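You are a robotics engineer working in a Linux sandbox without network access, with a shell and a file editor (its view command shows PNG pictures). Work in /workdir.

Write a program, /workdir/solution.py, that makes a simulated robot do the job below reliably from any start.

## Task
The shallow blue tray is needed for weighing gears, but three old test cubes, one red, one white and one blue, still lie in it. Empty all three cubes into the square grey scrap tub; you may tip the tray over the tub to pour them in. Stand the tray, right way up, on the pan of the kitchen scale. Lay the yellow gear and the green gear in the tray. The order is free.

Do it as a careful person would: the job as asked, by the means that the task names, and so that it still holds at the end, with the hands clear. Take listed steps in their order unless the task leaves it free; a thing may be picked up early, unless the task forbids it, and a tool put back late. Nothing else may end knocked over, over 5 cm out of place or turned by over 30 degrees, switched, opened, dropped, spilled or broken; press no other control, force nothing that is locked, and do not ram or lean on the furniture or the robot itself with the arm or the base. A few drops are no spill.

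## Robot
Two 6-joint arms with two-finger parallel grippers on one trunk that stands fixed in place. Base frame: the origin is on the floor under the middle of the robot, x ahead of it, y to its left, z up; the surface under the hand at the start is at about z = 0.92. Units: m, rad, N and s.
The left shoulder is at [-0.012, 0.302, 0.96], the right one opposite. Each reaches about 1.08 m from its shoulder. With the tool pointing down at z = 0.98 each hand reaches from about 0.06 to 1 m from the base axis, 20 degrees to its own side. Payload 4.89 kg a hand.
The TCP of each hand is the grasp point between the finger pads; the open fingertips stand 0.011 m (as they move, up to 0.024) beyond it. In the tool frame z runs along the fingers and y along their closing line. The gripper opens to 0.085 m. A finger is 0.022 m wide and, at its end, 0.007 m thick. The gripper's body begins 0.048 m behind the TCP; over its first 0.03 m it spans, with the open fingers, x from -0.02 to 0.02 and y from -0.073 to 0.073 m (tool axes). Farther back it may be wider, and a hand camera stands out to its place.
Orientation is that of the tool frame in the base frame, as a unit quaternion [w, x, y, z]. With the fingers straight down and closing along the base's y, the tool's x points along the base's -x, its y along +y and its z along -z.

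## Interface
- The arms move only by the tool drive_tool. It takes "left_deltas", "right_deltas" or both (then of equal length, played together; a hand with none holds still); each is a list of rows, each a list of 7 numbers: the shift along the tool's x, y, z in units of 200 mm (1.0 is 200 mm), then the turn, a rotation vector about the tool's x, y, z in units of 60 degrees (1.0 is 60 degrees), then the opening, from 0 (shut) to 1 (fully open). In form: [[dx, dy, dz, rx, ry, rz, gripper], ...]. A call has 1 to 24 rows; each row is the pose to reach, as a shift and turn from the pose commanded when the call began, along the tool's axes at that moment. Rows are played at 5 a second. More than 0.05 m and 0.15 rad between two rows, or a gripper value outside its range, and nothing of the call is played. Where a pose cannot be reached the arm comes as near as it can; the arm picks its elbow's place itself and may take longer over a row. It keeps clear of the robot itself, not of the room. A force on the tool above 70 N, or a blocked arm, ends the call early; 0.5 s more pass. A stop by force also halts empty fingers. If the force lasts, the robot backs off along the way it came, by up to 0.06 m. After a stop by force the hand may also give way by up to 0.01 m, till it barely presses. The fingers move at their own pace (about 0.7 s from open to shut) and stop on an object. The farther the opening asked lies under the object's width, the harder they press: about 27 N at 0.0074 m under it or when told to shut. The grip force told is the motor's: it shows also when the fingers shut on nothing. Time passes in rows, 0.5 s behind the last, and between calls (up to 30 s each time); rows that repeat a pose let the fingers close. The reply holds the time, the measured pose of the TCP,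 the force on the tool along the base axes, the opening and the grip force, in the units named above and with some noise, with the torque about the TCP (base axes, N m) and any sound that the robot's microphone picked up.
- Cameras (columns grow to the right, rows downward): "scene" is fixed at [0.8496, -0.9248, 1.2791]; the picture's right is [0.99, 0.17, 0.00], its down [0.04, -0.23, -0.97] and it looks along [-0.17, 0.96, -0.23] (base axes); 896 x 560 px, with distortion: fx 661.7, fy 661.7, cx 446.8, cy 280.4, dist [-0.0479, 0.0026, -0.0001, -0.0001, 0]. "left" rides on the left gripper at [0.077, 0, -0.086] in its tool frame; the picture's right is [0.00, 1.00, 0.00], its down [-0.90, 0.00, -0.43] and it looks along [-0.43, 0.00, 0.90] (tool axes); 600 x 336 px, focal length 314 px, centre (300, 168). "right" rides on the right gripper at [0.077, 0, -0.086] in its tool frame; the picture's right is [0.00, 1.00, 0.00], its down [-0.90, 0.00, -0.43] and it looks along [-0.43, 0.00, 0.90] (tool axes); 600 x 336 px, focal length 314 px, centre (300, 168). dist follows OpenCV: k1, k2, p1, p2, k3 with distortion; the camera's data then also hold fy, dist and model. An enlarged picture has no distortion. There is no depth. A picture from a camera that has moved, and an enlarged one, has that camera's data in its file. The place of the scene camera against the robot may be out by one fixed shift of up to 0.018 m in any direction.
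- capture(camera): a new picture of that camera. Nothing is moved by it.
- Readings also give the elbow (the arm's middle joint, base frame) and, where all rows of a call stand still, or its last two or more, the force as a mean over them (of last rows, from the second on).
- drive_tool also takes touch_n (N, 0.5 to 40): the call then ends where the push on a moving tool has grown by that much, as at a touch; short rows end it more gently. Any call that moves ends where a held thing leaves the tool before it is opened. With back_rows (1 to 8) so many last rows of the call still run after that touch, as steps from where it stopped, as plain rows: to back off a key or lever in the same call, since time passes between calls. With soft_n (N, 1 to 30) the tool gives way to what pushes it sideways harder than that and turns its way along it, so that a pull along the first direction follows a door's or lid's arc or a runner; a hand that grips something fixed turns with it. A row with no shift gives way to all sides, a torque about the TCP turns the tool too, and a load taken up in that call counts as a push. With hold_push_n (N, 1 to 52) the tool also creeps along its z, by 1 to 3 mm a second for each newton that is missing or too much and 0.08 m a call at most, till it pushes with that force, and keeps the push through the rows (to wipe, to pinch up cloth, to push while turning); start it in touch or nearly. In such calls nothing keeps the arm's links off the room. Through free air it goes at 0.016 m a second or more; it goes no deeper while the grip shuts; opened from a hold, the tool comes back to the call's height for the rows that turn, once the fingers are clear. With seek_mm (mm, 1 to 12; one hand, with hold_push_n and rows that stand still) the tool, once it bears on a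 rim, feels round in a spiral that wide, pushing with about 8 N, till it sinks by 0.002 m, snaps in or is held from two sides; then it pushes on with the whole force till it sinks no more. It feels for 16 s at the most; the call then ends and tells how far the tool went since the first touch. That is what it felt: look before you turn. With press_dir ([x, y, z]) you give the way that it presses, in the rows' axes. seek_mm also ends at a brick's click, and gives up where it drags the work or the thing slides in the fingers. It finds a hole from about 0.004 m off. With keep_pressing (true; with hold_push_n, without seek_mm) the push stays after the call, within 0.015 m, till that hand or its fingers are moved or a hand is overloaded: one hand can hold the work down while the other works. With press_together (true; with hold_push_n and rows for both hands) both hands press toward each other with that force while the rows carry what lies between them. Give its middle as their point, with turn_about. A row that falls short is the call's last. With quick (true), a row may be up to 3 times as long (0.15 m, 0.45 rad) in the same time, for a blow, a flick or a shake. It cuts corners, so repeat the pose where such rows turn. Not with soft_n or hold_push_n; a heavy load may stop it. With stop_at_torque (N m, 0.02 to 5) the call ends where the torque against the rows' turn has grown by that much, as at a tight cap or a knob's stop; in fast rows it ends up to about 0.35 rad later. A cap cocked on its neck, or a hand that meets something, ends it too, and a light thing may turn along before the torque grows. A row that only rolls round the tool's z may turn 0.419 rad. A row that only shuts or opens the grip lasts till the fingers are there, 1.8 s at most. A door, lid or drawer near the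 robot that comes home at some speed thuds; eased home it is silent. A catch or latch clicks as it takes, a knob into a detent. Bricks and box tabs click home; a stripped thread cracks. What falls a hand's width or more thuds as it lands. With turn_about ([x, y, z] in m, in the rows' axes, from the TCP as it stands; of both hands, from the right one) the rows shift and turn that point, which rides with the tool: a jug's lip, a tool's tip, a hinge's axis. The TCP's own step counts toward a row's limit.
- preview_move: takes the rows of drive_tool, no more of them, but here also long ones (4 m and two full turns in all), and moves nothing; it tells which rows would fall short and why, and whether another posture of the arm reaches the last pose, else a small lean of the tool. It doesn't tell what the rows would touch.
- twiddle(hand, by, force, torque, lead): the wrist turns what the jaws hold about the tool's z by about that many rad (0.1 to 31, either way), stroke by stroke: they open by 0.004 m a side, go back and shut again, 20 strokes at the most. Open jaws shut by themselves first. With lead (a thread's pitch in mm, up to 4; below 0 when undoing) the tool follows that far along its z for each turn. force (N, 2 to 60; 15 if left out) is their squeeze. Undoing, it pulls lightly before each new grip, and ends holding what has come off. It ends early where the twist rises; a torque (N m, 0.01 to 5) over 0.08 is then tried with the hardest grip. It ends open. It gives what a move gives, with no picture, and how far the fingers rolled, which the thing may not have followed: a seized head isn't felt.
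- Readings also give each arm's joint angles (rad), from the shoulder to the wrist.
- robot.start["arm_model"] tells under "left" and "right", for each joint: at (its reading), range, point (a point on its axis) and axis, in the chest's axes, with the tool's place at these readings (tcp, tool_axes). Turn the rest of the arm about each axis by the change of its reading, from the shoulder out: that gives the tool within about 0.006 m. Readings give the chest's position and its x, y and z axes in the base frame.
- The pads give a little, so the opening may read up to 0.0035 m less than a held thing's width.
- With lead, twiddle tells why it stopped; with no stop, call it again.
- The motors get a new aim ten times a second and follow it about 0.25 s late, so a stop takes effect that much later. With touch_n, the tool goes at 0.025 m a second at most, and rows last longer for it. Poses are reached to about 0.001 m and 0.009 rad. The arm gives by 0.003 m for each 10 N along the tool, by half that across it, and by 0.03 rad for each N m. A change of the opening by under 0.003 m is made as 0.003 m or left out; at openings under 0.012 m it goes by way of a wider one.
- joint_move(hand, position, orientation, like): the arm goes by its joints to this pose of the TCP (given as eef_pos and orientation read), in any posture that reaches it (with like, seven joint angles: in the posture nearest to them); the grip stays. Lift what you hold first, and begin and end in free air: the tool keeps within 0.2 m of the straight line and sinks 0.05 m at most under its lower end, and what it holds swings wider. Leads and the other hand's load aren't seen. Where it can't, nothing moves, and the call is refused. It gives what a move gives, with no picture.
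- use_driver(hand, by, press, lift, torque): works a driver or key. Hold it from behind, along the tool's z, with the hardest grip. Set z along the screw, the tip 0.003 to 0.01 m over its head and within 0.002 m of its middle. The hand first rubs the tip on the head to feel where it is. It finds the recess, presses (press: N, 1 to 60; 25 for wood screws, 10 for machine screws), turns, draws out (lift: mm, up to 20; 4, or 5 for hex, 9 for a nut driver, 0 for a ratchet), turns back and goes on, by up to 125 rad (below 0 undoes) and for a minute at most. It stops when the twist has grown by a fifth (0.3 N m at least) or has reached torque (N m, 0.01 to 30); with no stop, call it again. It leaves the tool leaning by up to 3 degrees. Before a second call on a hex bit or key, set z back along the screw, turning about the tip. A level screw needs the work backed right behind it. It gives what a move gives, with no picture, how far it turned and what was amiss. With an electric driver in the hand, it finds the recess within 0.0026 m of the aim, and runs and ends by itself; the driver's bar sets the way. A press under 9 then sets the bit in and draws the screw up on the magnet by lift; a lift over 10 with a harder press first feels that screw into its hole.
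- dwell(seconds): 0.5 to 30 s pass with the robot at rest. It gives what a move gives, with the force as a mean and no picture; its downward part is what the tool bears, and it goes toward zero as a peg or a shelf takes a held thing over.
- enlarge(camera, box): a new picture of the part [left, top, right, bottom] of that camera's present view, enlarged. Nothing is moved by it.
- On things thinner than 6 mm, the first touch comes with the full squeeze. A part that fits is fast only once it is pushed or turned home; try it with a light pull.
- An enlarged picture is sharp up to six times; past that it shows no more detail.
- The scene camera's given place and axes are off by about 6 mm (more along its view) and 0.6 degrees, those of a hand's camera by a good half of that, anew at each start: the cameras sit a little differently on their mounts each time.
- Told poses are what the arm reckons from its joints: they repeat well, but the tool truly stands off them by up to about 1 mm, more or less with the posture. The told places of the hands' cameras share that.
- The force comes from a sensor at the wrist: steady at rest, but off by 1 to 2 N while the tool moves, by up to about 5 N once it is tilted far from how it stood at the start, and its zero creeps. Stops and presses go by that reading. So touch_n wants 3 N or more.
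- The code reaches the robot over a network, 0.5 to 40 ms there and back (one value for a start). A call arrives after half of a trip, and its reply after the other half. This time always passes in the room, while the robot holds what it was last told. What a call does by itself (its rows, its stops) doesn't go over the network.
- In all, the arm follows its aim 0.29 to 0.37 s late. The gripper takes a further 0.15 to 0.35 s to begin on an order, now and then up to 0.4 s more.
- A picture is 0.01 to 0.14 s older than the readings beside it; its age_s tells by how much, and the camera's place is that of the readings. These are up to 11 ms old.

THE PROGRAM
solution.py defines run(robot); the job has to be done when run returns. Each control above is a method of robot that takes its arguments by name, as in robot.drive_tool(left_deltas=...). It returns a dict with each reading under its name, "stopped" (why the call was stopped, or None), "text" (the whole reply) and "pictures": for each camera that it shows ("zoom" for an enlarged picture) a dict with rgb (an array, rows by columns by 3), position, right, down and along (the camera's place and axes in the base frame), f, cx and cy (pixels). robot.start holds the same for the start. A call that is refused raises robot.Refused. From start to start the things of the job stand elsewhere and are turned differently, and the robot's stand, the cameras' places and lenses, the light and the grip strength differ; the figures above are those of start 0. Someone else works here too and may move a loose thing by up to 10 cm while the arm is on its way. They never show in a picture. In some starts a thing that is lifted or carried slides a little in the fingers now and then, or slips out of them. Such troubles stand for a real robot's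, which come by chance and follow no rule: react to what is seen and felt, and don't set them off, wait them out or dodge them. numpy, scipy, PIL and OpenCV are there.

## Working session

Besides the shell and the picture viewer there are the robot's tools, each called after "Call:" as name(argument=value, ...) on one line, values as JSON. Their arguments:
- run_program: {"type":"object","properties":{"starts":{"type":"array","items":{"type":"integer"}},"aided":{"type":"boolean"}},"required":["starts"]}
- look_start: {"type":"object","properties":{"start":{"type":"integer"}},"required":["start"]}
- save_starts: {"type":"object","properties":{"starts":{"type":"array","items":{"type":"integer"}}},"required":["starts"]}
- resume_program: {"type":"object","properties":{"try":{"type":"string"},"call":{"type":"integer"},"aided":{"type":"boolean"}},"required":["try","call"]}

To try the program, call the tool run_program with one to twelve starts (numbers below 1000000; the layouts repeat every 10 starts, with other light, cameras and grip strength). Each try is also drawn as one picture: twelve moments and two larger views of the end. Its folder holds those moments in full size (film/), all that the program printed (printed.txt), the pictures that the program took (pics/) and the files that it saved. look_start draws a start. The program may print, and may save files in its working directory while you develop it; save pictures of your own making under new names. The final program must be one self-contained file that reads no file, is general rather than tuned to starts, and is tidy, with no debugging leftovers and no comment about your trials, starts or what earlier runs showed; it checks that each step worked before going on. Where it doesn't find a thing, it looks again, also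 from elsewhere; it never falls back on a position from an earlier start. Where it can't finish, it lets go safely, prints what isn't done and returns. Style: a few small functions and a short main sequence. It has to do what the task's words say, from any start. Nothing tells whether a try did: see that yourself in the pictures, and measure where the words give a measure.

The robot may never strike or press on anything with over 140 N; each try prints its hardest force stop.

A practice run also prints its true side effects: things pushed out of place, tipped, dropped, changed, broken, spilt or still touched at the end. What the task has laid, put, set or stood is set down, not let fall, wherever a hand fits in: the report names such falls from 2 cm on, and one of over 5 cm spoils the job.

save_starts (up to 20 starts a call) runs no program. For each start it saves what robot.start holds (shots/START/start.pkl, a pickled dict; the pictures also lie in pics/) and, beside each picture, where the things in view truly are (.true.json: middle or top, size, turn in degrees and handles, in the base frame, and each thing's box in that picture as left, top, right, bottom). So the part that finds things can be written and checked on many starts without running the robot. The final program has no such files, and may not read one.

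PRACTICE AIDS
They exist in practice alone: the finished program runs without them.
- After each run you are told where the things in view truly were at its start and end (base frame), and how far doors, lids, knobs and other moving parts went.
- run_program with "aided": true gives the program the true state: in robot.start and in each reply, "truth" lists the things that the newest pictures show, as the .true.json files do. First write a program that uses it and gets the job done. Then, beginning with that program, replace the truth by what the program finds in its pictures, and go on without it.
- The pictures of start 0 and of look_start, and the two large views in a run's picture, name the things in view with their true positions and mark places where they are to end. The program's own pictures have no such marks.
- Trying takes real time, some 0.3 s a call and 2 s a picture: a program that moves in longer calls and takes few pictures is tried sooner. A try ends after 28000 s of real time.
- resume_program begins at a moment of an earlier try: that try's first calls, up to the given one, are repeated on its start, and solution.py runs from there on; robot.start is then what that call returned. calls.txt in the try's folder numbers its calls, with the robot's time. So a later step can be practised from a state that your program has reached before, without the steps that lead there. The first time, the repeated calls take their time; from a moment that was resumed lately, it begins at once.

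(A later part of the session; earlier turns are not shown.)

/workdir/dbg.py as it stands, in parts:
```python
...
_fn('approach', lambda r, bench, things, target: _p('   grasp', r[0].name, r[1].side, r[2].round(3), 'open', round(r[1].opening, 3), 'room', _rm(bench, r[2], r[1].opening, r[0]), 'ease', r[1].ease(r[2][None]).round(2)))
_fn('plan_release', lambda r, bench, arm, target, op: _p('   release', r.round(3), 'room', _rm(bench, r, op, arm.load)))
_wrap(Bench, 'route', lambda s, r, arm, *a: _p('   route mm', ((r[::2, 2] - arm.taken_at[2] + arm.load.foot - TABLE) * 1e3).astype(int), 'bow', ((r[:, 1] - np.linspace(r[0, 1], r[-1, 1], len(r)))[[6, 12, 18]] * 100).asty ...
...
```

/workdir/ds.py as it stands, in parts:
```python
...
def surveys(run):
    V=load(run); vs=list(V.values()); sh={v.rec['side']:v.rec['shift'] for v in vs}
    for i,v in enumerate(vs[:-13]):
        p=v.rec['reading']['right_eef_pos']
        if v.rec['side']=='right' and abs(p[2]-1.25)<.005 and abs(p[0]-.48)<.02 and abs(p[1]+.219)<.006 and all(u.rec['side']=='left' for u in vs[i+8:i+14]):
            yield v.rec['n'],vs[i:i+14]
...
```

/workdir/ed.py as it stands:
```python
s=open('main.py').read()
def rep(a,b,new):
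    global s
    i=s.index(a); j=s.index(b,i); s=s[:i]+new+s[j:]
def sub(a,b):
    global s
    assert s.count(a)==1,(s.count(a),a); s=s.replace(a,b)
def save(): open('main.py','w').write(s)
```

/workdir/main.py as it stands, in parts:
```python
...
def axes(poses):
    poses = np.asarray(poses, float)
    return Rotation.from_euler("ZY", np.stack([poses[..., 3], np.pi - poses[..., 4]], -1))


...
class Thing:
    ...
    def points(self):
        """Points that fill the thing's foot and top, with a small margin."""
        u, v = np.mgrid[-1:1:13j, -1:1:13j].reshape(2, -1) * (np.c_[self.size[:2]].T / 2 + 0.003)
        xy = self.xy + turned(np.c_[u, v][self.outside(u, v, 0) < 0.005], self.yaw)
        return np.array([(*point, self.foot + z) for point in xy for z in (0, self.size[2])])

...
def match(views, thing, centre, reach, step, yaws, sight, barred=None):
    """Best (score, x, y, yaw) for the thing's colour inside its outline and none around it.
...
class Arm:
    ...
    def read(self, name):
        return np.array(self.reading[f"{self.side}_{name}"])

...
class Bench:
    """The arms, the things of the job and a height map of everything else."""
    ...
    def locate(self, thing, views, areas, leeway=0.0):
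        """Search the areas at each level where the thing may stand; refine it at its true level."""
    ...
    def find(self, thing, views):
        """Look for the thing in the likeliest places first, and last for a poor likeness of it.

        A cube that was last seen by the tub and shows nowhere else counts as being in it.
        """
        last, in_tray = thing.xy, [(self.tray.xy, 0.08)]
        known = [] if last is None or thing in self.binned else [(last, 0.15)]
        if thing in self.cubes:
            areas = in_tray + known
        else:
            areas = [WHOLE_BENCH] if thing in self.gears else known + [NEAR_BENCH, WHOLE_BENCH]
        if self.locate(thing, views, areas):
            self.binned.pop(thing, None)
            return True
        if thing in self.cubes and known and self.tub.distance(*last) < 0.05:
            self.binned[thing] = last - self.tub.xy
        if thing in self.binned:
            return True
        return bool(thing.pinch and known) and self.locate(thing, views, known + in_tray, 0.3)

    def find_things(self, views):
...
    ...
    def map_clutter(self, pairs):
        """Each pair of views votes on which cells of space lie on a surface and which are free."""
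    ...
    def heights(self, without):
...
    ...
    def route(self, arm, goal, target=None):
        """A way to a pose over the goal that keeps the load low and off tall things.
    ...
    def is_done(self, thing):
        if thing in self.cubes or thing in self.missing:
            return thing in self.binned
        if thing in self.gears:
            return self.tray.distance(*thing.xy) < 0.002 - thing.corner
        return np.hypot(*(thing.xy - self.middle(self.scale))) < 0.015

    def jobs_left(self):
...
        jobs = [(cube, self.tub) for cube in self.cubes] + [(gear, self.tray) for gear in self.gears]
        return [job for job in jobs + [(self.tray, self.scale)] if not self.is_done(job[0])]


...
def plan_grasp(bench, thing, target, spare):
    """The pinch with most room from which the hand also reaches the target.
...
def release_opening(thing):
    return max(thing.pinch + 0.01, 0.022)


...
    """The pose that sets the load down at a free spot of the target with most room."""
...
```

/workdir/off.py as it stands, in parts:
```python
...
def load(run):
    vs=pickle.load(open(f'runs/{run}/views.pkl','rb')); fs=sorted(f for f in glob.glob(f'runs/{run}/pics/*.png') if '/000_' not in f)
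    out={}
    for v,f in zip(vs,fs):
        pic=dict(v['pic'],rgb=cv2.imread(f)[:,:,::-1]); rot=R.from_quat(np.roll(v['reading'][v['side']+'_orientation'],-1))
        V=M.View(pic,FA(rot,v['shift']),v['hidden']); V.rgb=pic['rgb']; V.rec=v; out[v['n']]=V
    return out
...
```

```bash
    def find_things(self, views):
        """Find all things; the work cannot go on without any one of the targets."""
        for thing in self.things:
            self.missing.add(thing)
            if self.find(thing, views):
                self.missing.remove(thing)
            elif thing.floor:
                raise Trouble(f"the {thing.name} is not in sight")

    def map_clutter(self, pairs):
        """Each pair of views votes on which cells of space lie on a surface and which are free."""
        reliefs = [(view, view.relief(beside)) for view, beside in pairs]
        self.clutter = np.zeros(GRID_SHAPE)
        for z in LAYERS[1:]:
            votes = sum(view.plan(np.where(np.abs(height - z) < 0.005, 1.0, -1.0 * (height < z)),
                                  GRID_ORIGIN, TABLE + z, GRID_STEP, GRID_SHAPE)
                        for view, height in reliefs)
            self.clutter[votes > 0.5] = z
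        self.clutter = ndimage.median_filter(self.clutter, 3)
        for thing, distance in self.footprints():
            ground = np.median(self.clutter[np.abs(distance - 0.012) < 0.004])
            self.clutter[distance < 0.006 + thing.size[2] / 5] = ground * (ground > 0.02)

    def in_sight(self, things):
        return [thing for thing in things if thing not in self.missing and thing not in self.binned]

    def footprints(self):
        return [(thing, thing.distance(*GRID)) for thing in self.in_sight(self.things)]

    def heights(self, without):
        """Heights to keep clear of. Thin parts show too low, so no clutter counts as under 28 mm."""
        heights = np.where(self.clutter > 0, np.maximum(self.clutter, 0.028), 0)
        for thing, distance in self.footprints():
            if thing is not without:
                hollow = (distance < -0.004) & (thing.floor > 0)
                solid = (distance < 0.001) & ~(hollow & (thing is self.tray))
                top = thing.foot - TABLE + np.where(hollow, thing.floor, thing.size[2])
                heights = np.maximum(heights, top * solid)
        return heights

    def room(self, poses, gap, without):
        """How much room the hand has in the poses: 0 at best."""
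        free = ndimage.distance_transform_edt(LAYERS > self.heights(without)[..., None]) - 0.5
        balls = hand_balls(gap)
        cells = (placed(balls, poses) - np.r_[GRID_ORIGIN, TABLE + LAYERS[0]]) / GRID_STEP
        space = ndimage.map_coordinates(free, np.moveaxis(cells, 2, 0), order=1, mode="nearest")
        space += np.maximum(cells[..., 2] - len(LAYERS), 0)
        space = np.where(balls[:, 3] > 0.01, np.minimum(space, cells[..., 2]), space)
        return -np.sqrt(np.exp(-(space * GRID_STEP - balls[:, 3]) / 0.005).sum(1))

    def route(self, arm, goal, target=None):
        """A way to a pose over the goal that keeps the load low and off tall things.

        It clears the target also if that has been moved a little meanwhile.
        """
        balls = np.r_[hand_balls(arm.load.pinch), np.pad(arm.load_points, ((0, 0), (0, 1)))]
        ground = TABLE + np.maximum(ndimage.maximum_filter(self.heights(arm.load), 13), 0.014)
        if target:
            near = target.distance(*GRID) < 0.11
            ground = np.maximum(ground, (target.foot + target.size[2]) * near)
        progress, routes = np.linspace(0, np.pi, 24), []
        for bow, wave in product(np.linspace(-0.16, 0.16, 9), np.linspace(-0.06, 0.06, 5)):
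            path = np.linspace(arm.pose, goal, len(progress)) * (1, 1, 0, 1, 1)
            path[:, 1] += bow * np.sin(progress) + wave * np.sin(2 * progress)
            points = placed(balls, path)
            cells = np.moveaxis((points[..., :2] - GRID_ORIGIN) / GRID_STEP, 2, 0)
            under = ndimage.map_coordinates(ground, cells, order=0, mode="nearest")
            path[:, 2] = np.max(under - points[..., 2] + balls[:, 3], axis=1) + 0.015
            path[:, 2] = ndimage.maximum_filter1d(path[:, 2], 3)
            risk = 0.3 + ((path[1:, 2] + points[0, -2, 2] - TABLE) / 0.05) ** 2
            strain = np.maximum(arm.posture(path)[0], 0).sum()
            routes.append((risk @ np.hypot(*np.diff(path[:, :2].T)) + 20 * strain, path))
        return min(routes, key=lambda route: route[0])[1]

    def middle(self, target):
        """Where a target takes things. The scale's pan lies behind its display."""
        away = unit(target.yaw) * np.sign(unit(target.yaw) @ target.xy)
        return target.xy + (0.018 * away if target is self.scale else 0)

    def is_done(self, thing):
        if thing in self.cubes or thing in self.missing:
            return thing in self.binned
        if thing in self.gears:
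            return self.tray.distance(*thing.xy) < 0.002 - thing.corner
        return np.hypot(*(thing.xy - self.middle(self.scale))) < 0.015

    def jobs_left(self):
        """Pairs of a thing and the target that it still has to be brought to."""
        jobs = [(cube, self.tub) for cube in self.cubes] + [(gear, self.tray) for gear in self.gears]
        return [job for job in jobs + [(self.tray, self.scale)] if not self.is_done(job[0])]


# ---------------------------------------------------------------- planning

def plan_grasp(bench, thing, target, spare):
    """The pinch with most room from which the hand also reaches the target.

    The fingers open by `spare` more than needed. Returns the value, thing, arm, pose and opening.
    """
    is_tray = thing is bench.tray
    opening = thing.pinch + spare * (1.5 if is_tray else 1)
    if is_tray:
        shifts, tip_height = [(0, -0.0585), (0, 0.0585)], 0.008
    elif thing in bench.cubes:
        shifts, tip_height = [(0, 0), (-0.005, 0), (0.005, 0)], 0.005
    else:
        shifts, tip_height = [(0, 0)], 0.0018
    spots = list(product(thing.square_yaws(), np.array(shifts)))
    tilts = np.arange(-0.75, 0.31, 0.05)
    tips = [(*(thing.xy + turned(shift + (0.0125 * np.sin(tilt), 0), yaw)),
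             thing.foot + tip_height + 0.011 * abs(np.sin(tilt)), yaw, tilt)
            for yaw, shift in spots for tilt in tilts]
    poses = shifted(tips, (0, 0, -tip_length(thing.pinch)))
    off_centre = np.repeat([abs(shift[0]) for _, shift in spots], len(tilts))
    merit = (bench.room(poses, opening, thing) + 100 * (spare - off_centre)
             - 2 * np.abs(poses[:, 4]) - 2 * is_tray * poses[:, 0]
             - sum(np.cos(poses[:, 3] - yaw) ** 2 for yaw in thing.misses))
    landed, values = poses + np.r_[bench.middle(target) - thing.xy, target.floor + 0.04, 0, 0], []
    for arm in bench.arms:
        landing = arm.ease(landed)
        if not is_tray:
            landing = np.tile(landing.reshape(len(spots), -1).max(0), len(spots))
        way = np.hypot(*(arm.pose[:2] - thing.xy))
        values.append(merit + arm.ease(poses) + landing - 0.5 * way)
    side, best = np.unravel_index(np.argmax(values), np.shape(values))
    return values[side][best], thing, bench.arms[side], poses[best], opening


def resting_places(bench, arm, target):
    """Yaws, spots and level at which the target can take the load, and how crowded the spots are."""
    thing = arm.load
    if target is bench.tub:
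        yaws, level = target.square_yaws(), 0.026
        offsets = turned(np.mgrid[-0.02:0.02:5j, -0.02:0.02:5j].reshape(2, -1).T, target.yaw)
        gaps = [np.hypot(*(offsets - taken).T) - 0.022 for taken in bench.binned.values()]
    elif target is bench.tray:
        yaws, level = thing.square_yaws(), target.floor
        offsets = turned(np.mgrid[-0.045:0.045:19j, -0.02:0.02:5j].reshape(2, -1).T, target.yaw)
        gaps = [other.distance(*(target.xy + offsets).T) - thing.corner - 0.012
                for other in bench.in_sight(bench.gears + bench.cubes)
                if other is not thing and target.distance(*other.xy) < 0]
        gaps = gaps or [np.abs(offsets @ unit(target.yaw)) - 0.03]
    else:
        yaws, level = target.square_yaws(np.pi / 2 + arm.taken_at[3] - thing.yaw), target.floor
        offsets, gaps = np.zeros((1, 2)), []
    crowding = -np.min([np.zeros(len(offsets))] + gaps, axis=0)
    return yaws, bench.middle(target) + offsets, target.foot + level, crowding


def release_opening(thing):
    return max(thing.pinch + 0.01, 0.022)


def plan_release(bench, arm, target):
    """The pose that sets the load down at a free spot of the target with most room."""
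    thing, taken = arm.load, arm.taken_at
    yaws, spots, level, crowding = resting_places(bench, arm, target)
    poses = np.array([(*(spot + turned(taken[:2] - thing.xy, yaw - taken[3])),
                       taken[2] - thing.foot + level, yaw, taken[4])
                      for yaw in yaws for spot in spots])
    values = (bench.room(poses, release_opening(thing), thing) + arm.ease(poses)
              - 150 * np.tile(crowding, len(yaws)) - 0.1 * np.abs(poses[:, 3] - arm.pose[3]))
    if values.max() == -np.inf:
        raise Trouble(f"the {target.name} is out of reach")
    return poses[values.argmax()]


def hemmed_in(tray, cube, yaw, opening):
    """Tell if the cube lies in the tray and an open finger would not fit inside its walls."""
    corners = np.array(list(product((-0.011, 0.011), (-opening / 2 - 0.009, opening / 2 + 0.009))))
    outermost = tray.distance(*(cube.xy + turned(corners, yaw)).T).max()
    return tray.distance(*cube.xy) < 0 and outermost > -0.004


# ---------------------------------------------------------------- steps

def follow(bench, arm, thing, pose):
    """Look at the thing and return the pose corrected to it, or None if it has been moved."""
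    xy, yaw = thing.xy, thing.yaw
    if not bench.spot(thing, [arm.look()], xy, 0.012, leeway=0.1, sight=0.3):
        arm.move(shifted(arm.pose, (0, 0, -0.04), up=0.1))
        if not bench.spot(thing, [arm.look()], xy, 0.12, sight=0.7):
            raise Trouble(f"the {thing.name} is not where it was")
    turn = wrap(thing.yaw - yaw, 2 * np.pi / thing.symmetry) if thing.symmetry else 0
    if np.hypot(*(thing.xy - xy)) > 0.007 or abs(turn) > 0.2:
        return None
    return np.r_[thing.xy + turned(pose[:2] - xy, turn), pose[2], pose[3] + turn, pose[4]]


def close_in(bench, arm, thing, pose):
    """Go over the pose and return it as corrected by two looks, or None if the thing was moved.

    A single view misjudges a thing that lies aslant, so over a fallen one the hand stays higher.
    """
    if thing.fallen:
        arm.travel(shifted(pose, up=0.08))
        return pose
    arm.travel(shifted(pose, (0, 0, -0.06), up=0.02))
    for back, up in ((0.015, 0.025), (0, 0.028)):
        pose = follow(bench, arm, thing, pose)
        if pose is None:
            break
        arm.move(shifted(pose, (0, 0, -back), up=up))
    return pose


def let_go(arm):
    """Open a little and rise."""
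    opening = release_opening(arm.load) if arm.load else min(arm.gap + 0.012, OPEN)
    arm.load = None
    arm.grip(opening)
    arm.move(shifted(arm.pose, up=0.04), shifted(arm.pose, (0, 0, -0.04), up=0.08), step=0.02)


def draw_out(tray, arm, cube, yaw):
    """Slide the cube toward the middle of the tray under the shut fingertips."""
    inward = (tray.xy - cube.xy) / np.hypot(*(tray.xy - cube.xy))
    top = np.r_[cube.xy + 0.004 * inward, cube.foot + cube.size[2] + tip_length(0), yaw, 0]
    arm.move(shifted(top, up=0.02))
    arm.grip(0)
    if not arm.move(shifted(top, up=-0.008), step=0.0015, touch_n=4):
        raise Trouble(f"the fingers missed the {cube.name}")
    arm.move(arm.pose + np.r_[0.035 * inward, 0, 0, 0], step=0.004, hold_push_n=5)
    cube.xy, cube.fallen = cube.xy + 0.035 * inward, False
    let_go(arm)


def approach(bench, things, target):
    """Bring an open hand over the easiest of the things; return the thing, arm and grasp pose."""
    for _ in range(5):
        plans = [plan_grasp(bench, thing, target, spare)
                 for thing in things for spare in (0.018, 0.01)]
        value, thing, arm, pose, opening = max(plans, key=lambda plan: plan[0])
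        if value == -np.inf:
            raise Trouble(f"the {thing.name} is out of reach")
        bench.make_way(arm)
        arm.opening = opening
        pose = close_in(bench, arm, thing, pose)
        if pose is None:
            continue
        if thing not in bench.cubes or not hemmed_in(bench.tray, thing, pose[3], opening):
            return thing, arm, pose
        draw_out(bench.tray, arm, thing, pose[3])
    raise Trouble(f"the {thing.name} shows at a new place each time")


def pick(thing, arm, pose):
    """Go down to the pose, or until a finger touches, and pinch the thing."""
    points = thing.points()
    if arm.move(pose, step=0.003, touch_n=6):
        arm.move(shifted(arm.pose, up=0.002))
        thing.foot += arm.pose[2] - pose[2]
    arm.grip(0)
    if not 0.6 * thing.pinch < arm.gap < thing.pinch + 0.005:
        thing.misses += (pose[3],)
        raise Trouble(f"the fingers missed the {thing.name}")
    arm.load, arm.taken_at = thing, arm.pose
    arm.load_points = arm.rotation.inv().apply(points - arm.pose[:3])


def lower(arm, pose, press):
    """Go down to the pose and on by `press`, or until the load touches; tell if it got there."""
    arm.move(np.r_[pose[:2], arm.pose[2], pose[3:]])
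    if not arm.move(shifted(pose, up=0.012), step=0.004, touch_n=4):
        arm.move(shifted(pose, up=-press), step=0.0015, touch_n=4)
    return arm.pose[2] < pose[2] + 0.026


def place(bench, arm, target):
    """Carry the load over the target, see that this is still there, and set the load down."""
    thing, pose = arm.load, plan_release(bench, arm, target)
    arm.move(*bench.route(arm, pose, target), step=0.02)
    score, *_ = match([arm.look()], target, target.xy, 0.006, 0.002, [target.yaw], sight=0.3)
    if score < target.least - 0.25:
        raise Trouble(f"the {target.name} is not where it was")
    if not lower(arm, pose, press=0 if target is bench.tub else 0.006):
        raise Trouble(f"the {thing.name} met something on its way down")
    thing.xy = pose[:2] + turned(thing.xy - arm.taken_at[:2], pose[3] - arm.taken_at[3])
    thing.foot = target.foot + target.floor
    let_go(arm)


def confirm(bench, arm, thing, target):
    """Look whether the thing has arrived. A cube, let go below the tub's rim, may lie hidden."""
    arm.grip(OPEN)
    views, released_at = [arm.look()], thing.xy
    if not bench.spot(target, views, target.xy, 0.012, leeway=0.1, sight=0.4):
        raise Trouble(f"the {target.name} is not where it was")
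    if thing in bench.cubes:
        if target.distance(*released_at) < -0.005:
            bench.binned[thing] = released_at - target.xy
    elif not bench.spot(thing, views, released_at, 0.04, leeway=0.1, sight=0.4):
        raise Trouble(f"the {thing.name} is not where it was set down")
    if not bench.is_done(thing):
        raise Trouble(f"the {thing.name} has not arrived at the {target.name}")


def recover(bench):
    """Set back what a hand still holds and raise both hands."""
    for arm in bench.arms:
        if arm.load:
            arm.move(*bench.route(arm, arm.taken_at), step=0.02)
            lower(arm, arm.taken_at, press=0.003)
        if arm.pose[2] < CRUISE:
            let_go(arm)


def take_stock(bench, round_number):
    """Survey the bench, from other sides in each round, and calibrate the cameras once."""
    pairs = bench.survey(swing=0.4 * ((round_number + 1) % 3 - 1))
    views = [view for pair in pairs for view in pair]
    bench.find_things(views)
    for arm, thing in ((bench.arms[1], bench.tub), (bench.arms[0], bench.tray)):
        if not arm.calibrated:
            bench.make_way(arm)
            views += arm.look_from_both_sides(thing)
            arm.calibrate(thing, views[-2:])
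            bench.find_things(views)
    bench.map_clutter(pairs)


def next_target(bench, attempts):
    """The first target still to fill; fallen things go first, and a stubborn job waits its turn."""
    _, target = min(bench.jobs_left(), key=lambda job: attempts[job[1]] // 4 - job[0].fallen)
    attempts[target] += 1
    return target


def fill(bench, target):
    """Bring everything that is still due to the target."""
    while things := [thing for thing, due in bench.jobs_left() if due is target]:
        if not bench.in_sight(things):
            raise Trouble(f"the {things[0].name} is not in sight")
        thing, arm, pose = approach(bench, bench.in_sight(things), target)
        pick(thing, arm, pose)
        place(bench, arm, target)
        confirm(bench, arm, thing, target)


def run(robot):
    bench, attempts = Bench(robot), Counter()
    for round_number in range(ROUNDS):
        try:
            recover(bench)
            take_stock(bench, round_number)
            if not bench.jobs_left():
                break
            fill(bench, next_target(bench, attempts))
        except Trouble as trouble:
            print(f"Looking again: {trouble}")
    with suppress(Trouble):
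        recover(bench)
        bench.make_way()
    for thing, target in bench.jobs_left():
        print(f"Not done: the {thing.name} is not at the {target.name}.")
E
wc -l main.py; awk 'length($0)>100 {print FILENAME": "FNR": "length($0)}' main.py; python3 -c "import main"; cat t7.py; cat ds.py
```

```text
847 main.py
main.py: 523: 101
main.py: 581: 101
main.py: 622: 101
# regression: replay the recorded single-view spots and the surveys with the present main.py
from ds import *
import re
def job(run):
    V=load(run); B=M.Bench(Rb()); N={t.name:t for t in B.things}; out=[]; n=0
    for l in open(f'runs/{run}/log.txt'):
        if m:=re.match(r'#(\d+) capture',l): n=int(m.group(1))
        if m:=re.match(r'   spot (.*?) True ([\d.]+) \[\s*(\S+)\s+(\S+)\s*\] err \[\s*(\S+)\s+(\S+)\s*\] views 1 foot (\S+)',l):
            th=N[m.group(1)]; sc,x,y,ex,ey,th.foot=map(float,m.groups()[1:])
            if max(abs(ex),abs(ey))>10: continue
            h=M.detect([V[n]],th,(x+.002,y-.002),.012,.3)
            out.append((th.name,'close',run,n,h[0],np.hypot((h[1]-x)*1e3+ex,(h[2]-y)*1e3+ey),sc,np.hypot(ex,ey)))
    sh={v.rec['side']:v.rec['shift'] for v in V.values()}; B=M.Bench(Rb()); last={}; det=M.detect
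    def hook(views,thing,*a,**k):
        r=det(views,thing,*a,**k)
        if thing.name not in last or a[1]==.03 or r[0]>last[thing.name][0]: last[thing.name]=r
        return r
    M.detect=hook
    for k,(n,vs) in enumerate(surveys(run)):
        if k>3: break
        T=truths(vs,run)
        for rep in range(2 if k==0 else 1):
            if rep:
                for v in vs: v.arm.camera_shift=sh[v.rec['side']]
            if k:
                for c in B.cubes: B.binned[c]=np.zeros(2)
            last.clear()
            try: B.find_things(vs)
            except M.Trouble as e: print(run,n,e); continue
            for th in B.things:
                h=last[th.name]
                tr=[c for c in T['cubes']] if th in B.cubes else [T[th.name]] if th.name in T else []
                e=min([np.hypot(*(h[1:3]-c[:2]))*1e3 for c in tr] or [0])
                if th in B.cubes and k: out.append((th.name,'empty' if e>10 else 'survey',run,n,h[0],0 if e>10 else e,0,0))
                else: out.append((th.name,'first' if k==rep==0 else 'survey',run,n,h[0],e,0,0))
    M.detect=det
    return out
if __name__=='__main__':
    runs=[d[5:] for p in sys.argv[1:] for d in sorted(glob.glob(f'runs/{p}*'))]
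    with mp.Pool(2) as p: D=sum(p.map(job,runs,1),[])
    for key in sorted({r[:2] for r in D},key=lambda k:k[::-1]):
        R_=[r for r in D if r[:2]==key]; a=np.array([r[4:] for r in R_]); w=max(R_,key=lambda r:r[5]); lo=min(R_,key=lambda r:r[4])
        print(*key,len(a),'score',np.percentile(a[:,0],[0,10,50,100]).round(2),lo[2][2:],lo[3],max(R_,key=lambda r:r[4])[2:4] if key[1]=='empty' else '','err',np.percentile(a[:,1],[50,100]).round(1),w[2][2:],w[3],*(['old',a[:,2].min(),np.percentile(a[:,3],[50,100]).round(1)] if key[1]=='close' else []))
# every recorded survey -> per view best hits and the truth; python3 ds.py [thing ...]
from off import *
import sys,os,multiprocessing as mp
cv2.setNumThreads(1)
class Rb:
    start={'chest position':[0,0,.96],'arm_model':{s:{'point':[[0.06,y,0]]} for s,y in(('left',.42),('right',-.42))}}
def surveys(run):
    V=load(run); vs=list(V.values()); sh={v.rec['side']:v.rec['shift'] for v in vs}
    for i,v in enumerate(vs[:-13]):
        p=v.rec['reading']['right_eef_pos']
        if v.rec['side']=='right' and abs(p[2]-1.25)<.005 and abs(p[0]-.48)<.02 and abs(p[1]+.219)<.006 and all(u.rec['side']=='left' for u in vs[i+8:i+14]):
            yield v.rec['n'],vs[i:i+14]
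def truths(vs,run):
    T={'cubes':set()}
    for v in vs:
        for t in v.rec['truth'] or []:
            n=t['name']
            if n=='test cube': T['cubes'].add(tuple(t['centre']))
            elif n=='gear' and t['size'][0]>.04: T['yellow gear' if t['size'][0]>.05 else 'green gear']=t['centre']
            elif n=='scrap tub' and 'centre' in t: T['tub']=t['centre']
            elif n=='parts tray' and 'centre' in t: T['tray']=t['centre']
            elif n=='kitchen scale pan': T['scale']=np.subtract(t['top'],(.018,0,0))
    return T
def job(a):
    run,names=a; out=[]
    for n,vs in surveys(run):
        B=M.Bench(Rb()); T=truths(vs,run); H={}
        for th in B.things:
            if names and th.name.split()[0] not in names: continue
            if th in B.cubes:
                if 'tray' not in T: continue
                th.foot=.924; c,r=T['tray'][:2],.08
            else:
                c,r=(.72,0),.5
                if th.name in T and th.pinch: th.foot=T[th.name][2]-(.015 if th is B.tray else .008)
            H[th.name]=np.array([(*v.detect(th,c,r),*v.eye[:2]) for v in vs[::2]])
        out.append((run,n,T,H))
    return out
if __name__=='__main__':
    runs=[d[5:] for d in sorted(glob.glob('runs/00[678]_*')+glob.glob('runs/0[1-9]*')+glob.glob('runs/009*')) if os.path.exists(d+'/views.pkl')]
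    with mp.Pool(os.cpu_count()) as p: D=sum(p.map(job,[(r,sys.argv[1:]) for r in runs],1),[])
    pickle.dump(D,open('v/ds.pkl','wb')); print(len(D))
```

```bash
cd /workdir && python3 - <<'E'
exec(open('ed.py').read())
sub('"""Heights to keep clear of. Thin parts show too low, so no clutter counts as under 28 mm."""','"""Heights to keep clear of. Thin parts show too low, so clutter counts as 28 mm or more."""')
sub('''        jobs = [(cube, self.tub) for cube in self.cubes] + [(gear, self.tray) for gear in self.gears]
        return [job for job in jobs + [(self.tray, self.scale)] if not self.is_done(job[0])]''','''        jobs = [*product(self.cubes, [self.tub]), *product(self.gears, [self.tray]),
                (self.tray, self.scale)]
        return [(thing, target) for thing, target in jobs if not self.is_done(thing)]''')
sub('"""Yaws, spots and level at which the target can take the load, and how crowded the spots are."""','"""Yaws, spots and level at which the target can take the load, and each spot\'s crowding."""')
sub('so clutter counts as 28 mm or more."""','so clutter counts as 28 mm at least."""') if 0 else None
save()
E
awk 'length($0)>100 {print FILENAME": "FNR": "length($0)}' main.py
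sed -i "s/lambda r, bench, arm, target, op: _p('   release', r.round(3), 'room', _rm(bench, r, op, arm.load))/lambda r, bench, arm, target: _p('   release', r.round(3), 'room', _rm(bench, r, release_opening(arm.load), arm.load))/" dbg.py
cat off.py | head -40
cat > t9.py <<'E'
# compare plans of main.py and main_v6.py on recorded surveys
import sys,pickle,numpy as np,importlib
import off,ds
from scipy.spatial.transform import Rotation as R
res={}
for name in ('main_v6','main'):
    M=importlib.import_module(name); off.M=M; out=[]
    for run in ('013_start39','012_start42'):
        n,vs=next(ds.surveys(run)); B=M.Bench(ds.Rb())
        for a in B.arms: a.reading=[v for v in vs if v.rec['side']==a.side][-1].rec['reading']
        B.find_things(vs); B.map_clutter(list(zip(vs[::2],vs[1::2]))); out.append(B.heights(None).ravel())
        for th,tg in B.jobs_left():
            v,_,arm,pose,op=M.plan_grasp(B,th,tg,.018); out.append(np.r_[v,pose,op,th.xy])
            arm.load,arm.taken_at=th,pose; arm.load_points=M.axes(pose).inv().apply(th.points()-pose[:3])
            p=M.plan_release(B,arm,tg) if name=='main' else M.plan_release(B,arm,tg,M.release_opening(th))
            out+= [p,B.route(arm,p,tg).ravel()]; arm.load=None
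            if th in B.cubes: B.binned[th]=p[:2]-tg.xy
            elif th in B.gears: th.xy=p[:2]
    res[name]=out
print(len(res['main']),max(np.abs(a-b).max() for a,b in zip(*res.values())))
E
python3 t9.py
```

```text
import pickle,glob,cv2,numpy as np,importlib,main as M
from scipy.spatial.transform import Rotation as R
class FA:
    def __init__(s,rot,shift): s.rotation,s.camera_shift=rot,shift
def load(run):
    vs=pickle.load(open(f'runs/{run}/views.pkl','rb')); fs=sorted(f for f in glob.glob(f'runs/{run}/pics/*.png') if '/000_' not in f)
    out={}
    for v,f in zip(vs,fs):
        pic=dict(v['pic'],rgb=cv2.imread(f)[:,:,::-1]); rot=R.from_quat(np.roll(v['reading'][v['side']+'_orientation'],-1))
        V=M.View(pic,FA(rot,v['shift']),v['hidden']); V.rgb=pic['rgb']; V.rec=v; out[v['n']]=V
    return out
def load3(s):
    out=[]
    for v in pickle.load(open(f'runs/003_start{s}/views.pkl','rb')):
        gap=v['gap']; hidden=[]; rot=v['rot'] if isinstance(v['rot'],R) else R.from_matrix(v['rot'])
        for side in (-1, 1):
            for part in (((0.002, -0.003, 0.009), (-0.036, -0.003, 0.016)), ((-0.034, -0.006, 0.02), (-0.07, -0.02, 0.045))):
                hidden.append([(x, side * (gap / 2 + y), M.tip_length(gap) + z) for z, *ys in part for y in ys for x in (-0.014, 0.014)])
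        hidden=[v['pose'][:3]+rot.apply(c) for c in hidden]
        V=M.View(v['pic'],FA(rot,np.zeros(3)),hidden); V.rgb=v['pic']['rgb']; out.append(V)
    return outTraceback (most recent call last):
  File "/workdir/t9.py", line 13, in <module>
    v,_,arm,pose,op=M.plan_grasp(B,th,tg,.018); out.append(np.r_[v,pose,op,th.xy])
                    ~~~~~~~~~~~~^^^^^^^^^^^^^^
  File "/workdir/main_v6.py", line 551, in plan_grasp
    poses = np.array([(*(thing.xy + turned(shift + (0.0125 * np.sin(tilt), 0), yaw)),
                         ~~~~~~~~~^~~~~~~~~~~~~~~~~~~~~~~~~~~~~~~~~~~~~~~~~~~~~~~~~
TypeError: unsupported operand type(s) for +: 'NoneType' and 'float'
```

```bash
cd /workdir && python3 - <<'E'
s=open('t9.py').read()
s=s.replace("B.find_things(vs); B.map","B.find_things(vs); print(run,'missing',[t.name for t in B.missing]); al=list(off.load(run).values())[:18]; sh={v.rec['side']:v.rec['shift'] for v in off.load(run).values()}\n        for v in al+vs: v.arm.camera_shift=sh[v.rec['side']]\n        B.find_things(al); B.map")
open('t9.py','w').write(s)
E
python3 t9.py; head -12 runs/013_start39/log.txt | cut -c1-100 >/dev/null; grep -E "spot.*views 1[468]" runs/013_start39/log.txt | head -40 | cut -c1-110
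```

```text
013_start39 missing []
012_start42 missing ['green gear']
013_start39 missing []
012_start42 missing ['green gear']
38 1.3877787807814457e-16
   spot scale True 0.86 [0.737 0.246] err [-3. -4.] views 14 foot 0.92
   spot scale True 0.87 [0.737 0.246] err [-3. -4.] views 14 foot 0.92
   spot tray True 0.95 [ 0.489 -0.185] err [-1. -5.] views 14 foot 0.92
   spot tray True 0.96 [ 0.489 -0.185] err [-1. -5.] views 14 foot 0.92
   spot tub True 0.77 [0.406 0.213] err [-1. -4.] views 14 foot 0.92
   spot tub True 0.78 [0.406 0.213] err [-1. -4.] views 14 foot 0.92
   spot yellow gear True 0.85 [ 0.832 -0.025] err [-2. -3.] views 14 foot 0.92
   spot yellow gear True 0.85 [ 0.832 -0.025] err [-2. -3.] views 14 foot 0.92
   spot green gear True 0.85 [ 1.027 -0.141] err [-2. -7.] views 14 foot 0.92
   spot green gear True 0.85 [ 1.027 -0.141] err [-2. -7.] views 14 foot 0.92
   spot red cube True 0.94 [ 0.515 -0.139] err [ 0. -4.] views 14 foot 0.92
   spot red cube True 0.92 [ 0.514 -0.14 ] err [-1. -5.] views 14 foot 0.924
   spot white cube True 0.93 [ 0.517 -0.231] err [ 2. -6.] views 14 foot 0.92
   spot white cube True 0.94 [ 0.515 -0.231] err [ 0. -6.] views 14 foot 0.924
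   spot blue cube True 0.85 [ 0.463 -0.185] err [-2. -5.] views 14 foot 0.92
   spot blue cube True 0.85 [ 0.463 -0.185] err [-2. -5.] views 14 foot 0.924
   spot scale True 0.88 [0.741 0.249] err [ 1. -1.] views 16 foot 0.92
   spot scale True 0.88 [0.741 0.249] err [ 1. -1.] views 16 foot 0.92
   spot tray True 0.97 [ 0.489 -0.185] err [-1. -5.] views 16 foot 0.92
   spot tray True 0.97 [ 0.489 -0.185] err [-1. -5.] views 16 foot 0.92
   spot tub True 0.82 [0.407 0.217] err [ 0. -0.] views 16 foot 0.92
   spot tub True 0.83 [0.407 0.217] err [ 0. -0.] views 16 foot 0.92
   spot yellow gear True 0.89 [ 0.835 -0.025] err [ 1. -3.] views 16 foot 0.92
   spot yellow gear True 0.9 [ 0.835 -0.025] err [ 1. -3.] views 16 foot 0.92
   spot green gear True 0.9 [ 1.028 -0.14 ] err [-1. -6.] views 16 foot 0.92
   spot green gear True 0.9 [ 1.028 -0.14 ] err [-1. -6.] views 16 foot 0.92
   spot red cube True 0.95 [ 0.515 -0.14 ] err [ 0. -5.] views 16 foot 0.92
   spot red cube True 0.95 [ 0.514 -0.14 ] err [-1. -5.] views 16 foot 0.924
   spot white cube True 0.93 [ 0.517 -0.231] err [ 2. -6.] views 16 foot 0.92
   spot white cube True 0.94 [ 0.515 -0.231] err [ 0. -6.] views 16 foot 0.924
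   spot blue cube True 0.84 [ 0.465 -0.185] err [ 0. -5.] views 16 foot 0.92
   spot blue cube True 0.86 [ 0.465 -0.185] err [ 0. -5.] views 16 foot 0.924
   spot scale True 0.89 [0.741 0.249] err  views 18 foot 0.92
   spot scale True 0.89 [0.741 0.249] err  views 18 foot 0.92
   spot tray True 0.95 [ 0.491 -0.181] err [ 1. -1.] views 18 foot 0.92
   spot tray True 0.96 [ 0.491 -0.181] err [ 1. -1.] views 18 foot 0.92
   spot tub True 0.83 [0.407 0.217] err [ 0. -0.] views 18 foot 0.92
   spot tub True 0.83 [0.407 0.217] err [ 0. -0.] views 18 foot 0.92
   spot yellow gear True 0.94 [ 0.835 -0.024] err [ 1. -2.] views 18 foot 0.92
   spot yellow gear True 0.94 [ 0.835 -0.024] err [ 1. -2.] views 18 foot 0.92
```

```bash
cd /workdir && grep -E "spot green" runs/012_start42/log.txt | cut -c1-110; cat pv.py; python3 - <<'E'
import glob,re,numpy as np
for th in ('green gear','yellow gear'):
    a=[]
    for d in sorted(glob.glob('runs/009*')+glob.glob('runs/01*')):
        s=[float(m.group(1)) for l in open(d+'/log.txt') if (m:=re.match(f'   spot {th} True ([\\d.]+).*views 18',l))]
        a.append((d[5:].replace('_start',':'),s[0] if s else None))
    print(th,sorted(a,key=lambda x:x[1] or 0)[:8])
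E
```

```text
   spot green gear False 0.68 [0.856 0.02 ] err  views 14 foot 0.92
   spot green gear False 0.47 [0.848 0.028] err  views 14 foot 0.94
   spot green gear False 0.48 [ 0.964 -0.48 ] err  views 14 foot 0.955
   spot green gear True 0.78 [0.861 0.019] err [-1.  1.] views 16 foot 0.92
   spot green gear True 0.79 [0.861 0.019] err [-1.  1.] views 16 foot 0.92
   spot green gear True 0.79 [0.861 0.02 ] err [-1.  2.] views 18 foot 0.92
   spot green gear True 0.79 [0.861 0.02 ] err [-1.  2.] views 18 foot 0.92
   spot green gear True 0.81 [0.862 0.018] err [-0.  0.] views 14 foot 0.92
   spot green gear True 0.83 [0.862 0.018] err [-0.  0.] views 14 foot 0.92
   spot green gear True 0.78 [0.861 0.02 ] err [-1.  2.] views 14 foot 0.92
   spot green gear True 0.79 [0.861 0.02 ] err [-1.  2.] views 14 foot 0.92
   spot green gear True 0.79 [0.861 0.02 ] err [-1.  2.] views 14 foot 0.92
   spot green gear True 0.79 [0.861 0.02 ] err [-1.  2.] views 14 foot 0.92
   spot green gear True 0.86 [0.864 0.02 ] err [2. 2.] views 1 foot 0.92
   spot green gear True 0.69 [0.865 0.021] err [3. 3.] views 1 foot 0.92
   spot green gear True 0.87 [0.751 0.137] err [0. 1.] views 14 foot 0.92
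   spot green gear True 0.88 [0.751 0.137] err [0. 1.] views 14 foot 0.92
   spot green gear True 0.9 [ 0.542 -0.149] err [1. 1.] views 1 foot 0.924
   spot green gear True 0.86 [ 0.543 -0.148] err [2. 2.] views 14 foot 0.92
   spot green gear True 0.88 [ 0.541 -0.148] err [-0.  2.] views 14 foot 0.924
   spot green gear True 0.8 [ 0.532 -0.127] err [1. 1.] views 14 foot 0.92
   spot green gear True 0.83 [ 0.532 -0.127] err [1. 1.] views 14 foot 0.924
   spot green gear True 0.71 [0.78 0.28] err [9. 3.] views 14 foot 0.92
   spot green gear True 0.68 [0.772 0.277] err [1. 0.] views 14 foot 0.942
# pv.py RUN:n:x:y:thingindex:foot ... -> crops of the survey views around a place + mosaic
from ds import *
rows=[]
for a in sys.argv[1:]:
    run,n,x,y,k,foot=a.split(':'); vs=dict(surveys(run))[int(n)]; B=M.Bench(Rb()); th=B.things[int(k)]; th.foot=float(foot); c=np.array([float(x),float(y)])
    r=.15 if th.floor else .075; st=2*r/180; o=c-r
    best=sorted([v for v in vs[::2] if v.plan(v.clear,c,.93,.001,(2,2)).min()>0],key=lambda v:np.hypot(*(v.eye[:2]-c)))[:4]
    m,_=M.mosaic(vs,th,o,st,(180,180)); ims=[v.plan(v.rgb,o,th.foot+th.size[2],st,(180,180))[::-1,::-1,::-1] for v in best]
    ims+=[np.zeros((180,180,3),np.uint8)]*(4-len(ims))+[np.dstack([(k*127+128)[::-1,::-1]]*3).astype(np.uint8) for k in m]
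    rows.append(np.hstack(ims)); print(a,M.detect(vs,th,c,.05,.85).round(3),[round(M.detect([v],th,c,.05,.85)[0],2) for v in best])
cv2.imwrite('v/h.png',np.vstack(rows))
green gear [('012:42', 0.79), ('009:20', 0.8), ('010:32', 0.82), ('009:26', 0.85), ('009:24', 0.88), ('009:27', 0.9), ('010:31', 0.9), ('011:31', 0.9)]
yellow gear [('009:27', 0.85), ('012:37', 0.9), ('009:20', 0.91), ('010:33', 0.91), ('011:33', 0.91), ('012:42', 0.91), ('009:26', 0.92), ('010:31', 0.92)]
```

```bash
cd /workdir && python3 pv.py 012_start42:3:0.862:0.018:4:0.92 009_start20:3:$(python3 - <<'E'
import re
for l in open('/workdir/runs/009_start20/log.txt'):
    m=re.search(r'gear0.044\(([-\d.]+),([-\d.]+)',l)
    if m: print(m.group(1)+':'+m.group(2)); break
E
):4:0.92 && python3 -c "
import cv2; im=cv2.imread('v/h.png'); cv2.imwrite('v/h.png',cv2.resize(im,None,fx=1.3,fy=1.3))"
```

```text
012_start42:3:0.862:0.018:4:0.92 [0.682 0.858 0.018 0.   ] [np.float64(0.84), np.float64(0.69), np.float64(0.96)]
009_start20:3:1.068:-0.216:4:0.92 [ 0.778  1.056 -0.22   0.   ] [np.float64(0.81), np.float64(0.83), np.float64(0.85)]
```

View /workdir/v/h.png

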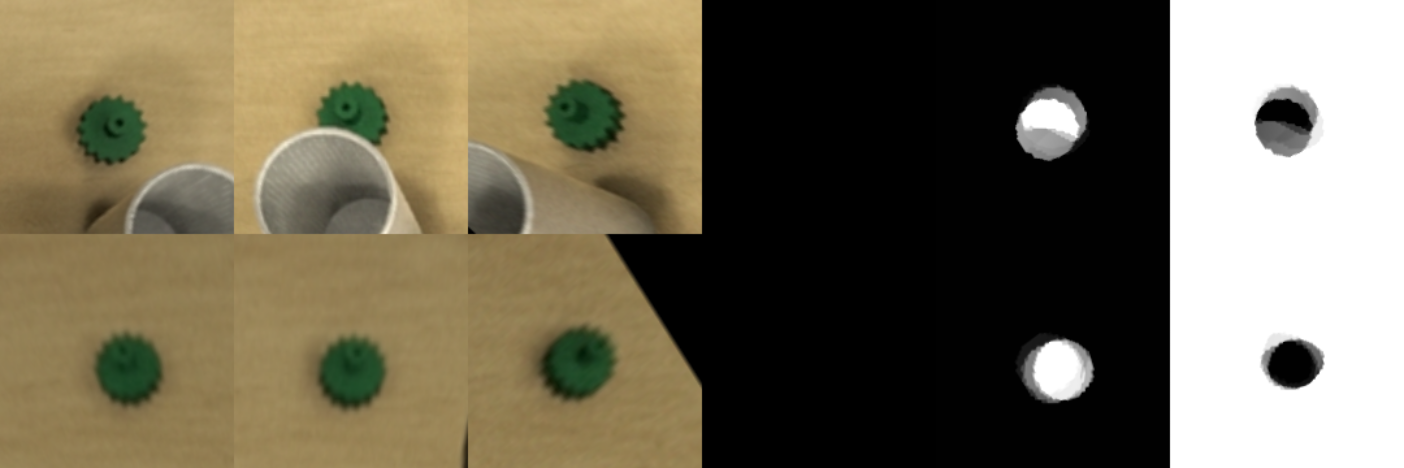

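```bash
cd /workdir && python3 - <<'E'
exec(open('ed.py').read())
sub('''        return bool(thing.pinch and known) and self.locate(thing, views, known + in_tray, 0.3)
''','''        areas = known + in_tray if known else areas
        return thing.pinch > 0 and self.locate(thing, views, areas, leeway=0.3)
''')
save()
E
python3 t9.py; cp main.py solution.py; cp main.py main_v7.py
```

```text
013_start39 missing []
012_start42 missing ['green gear']
013_start39 missing []
012_start42 missing []
38 1.3877787807814457e-16
```

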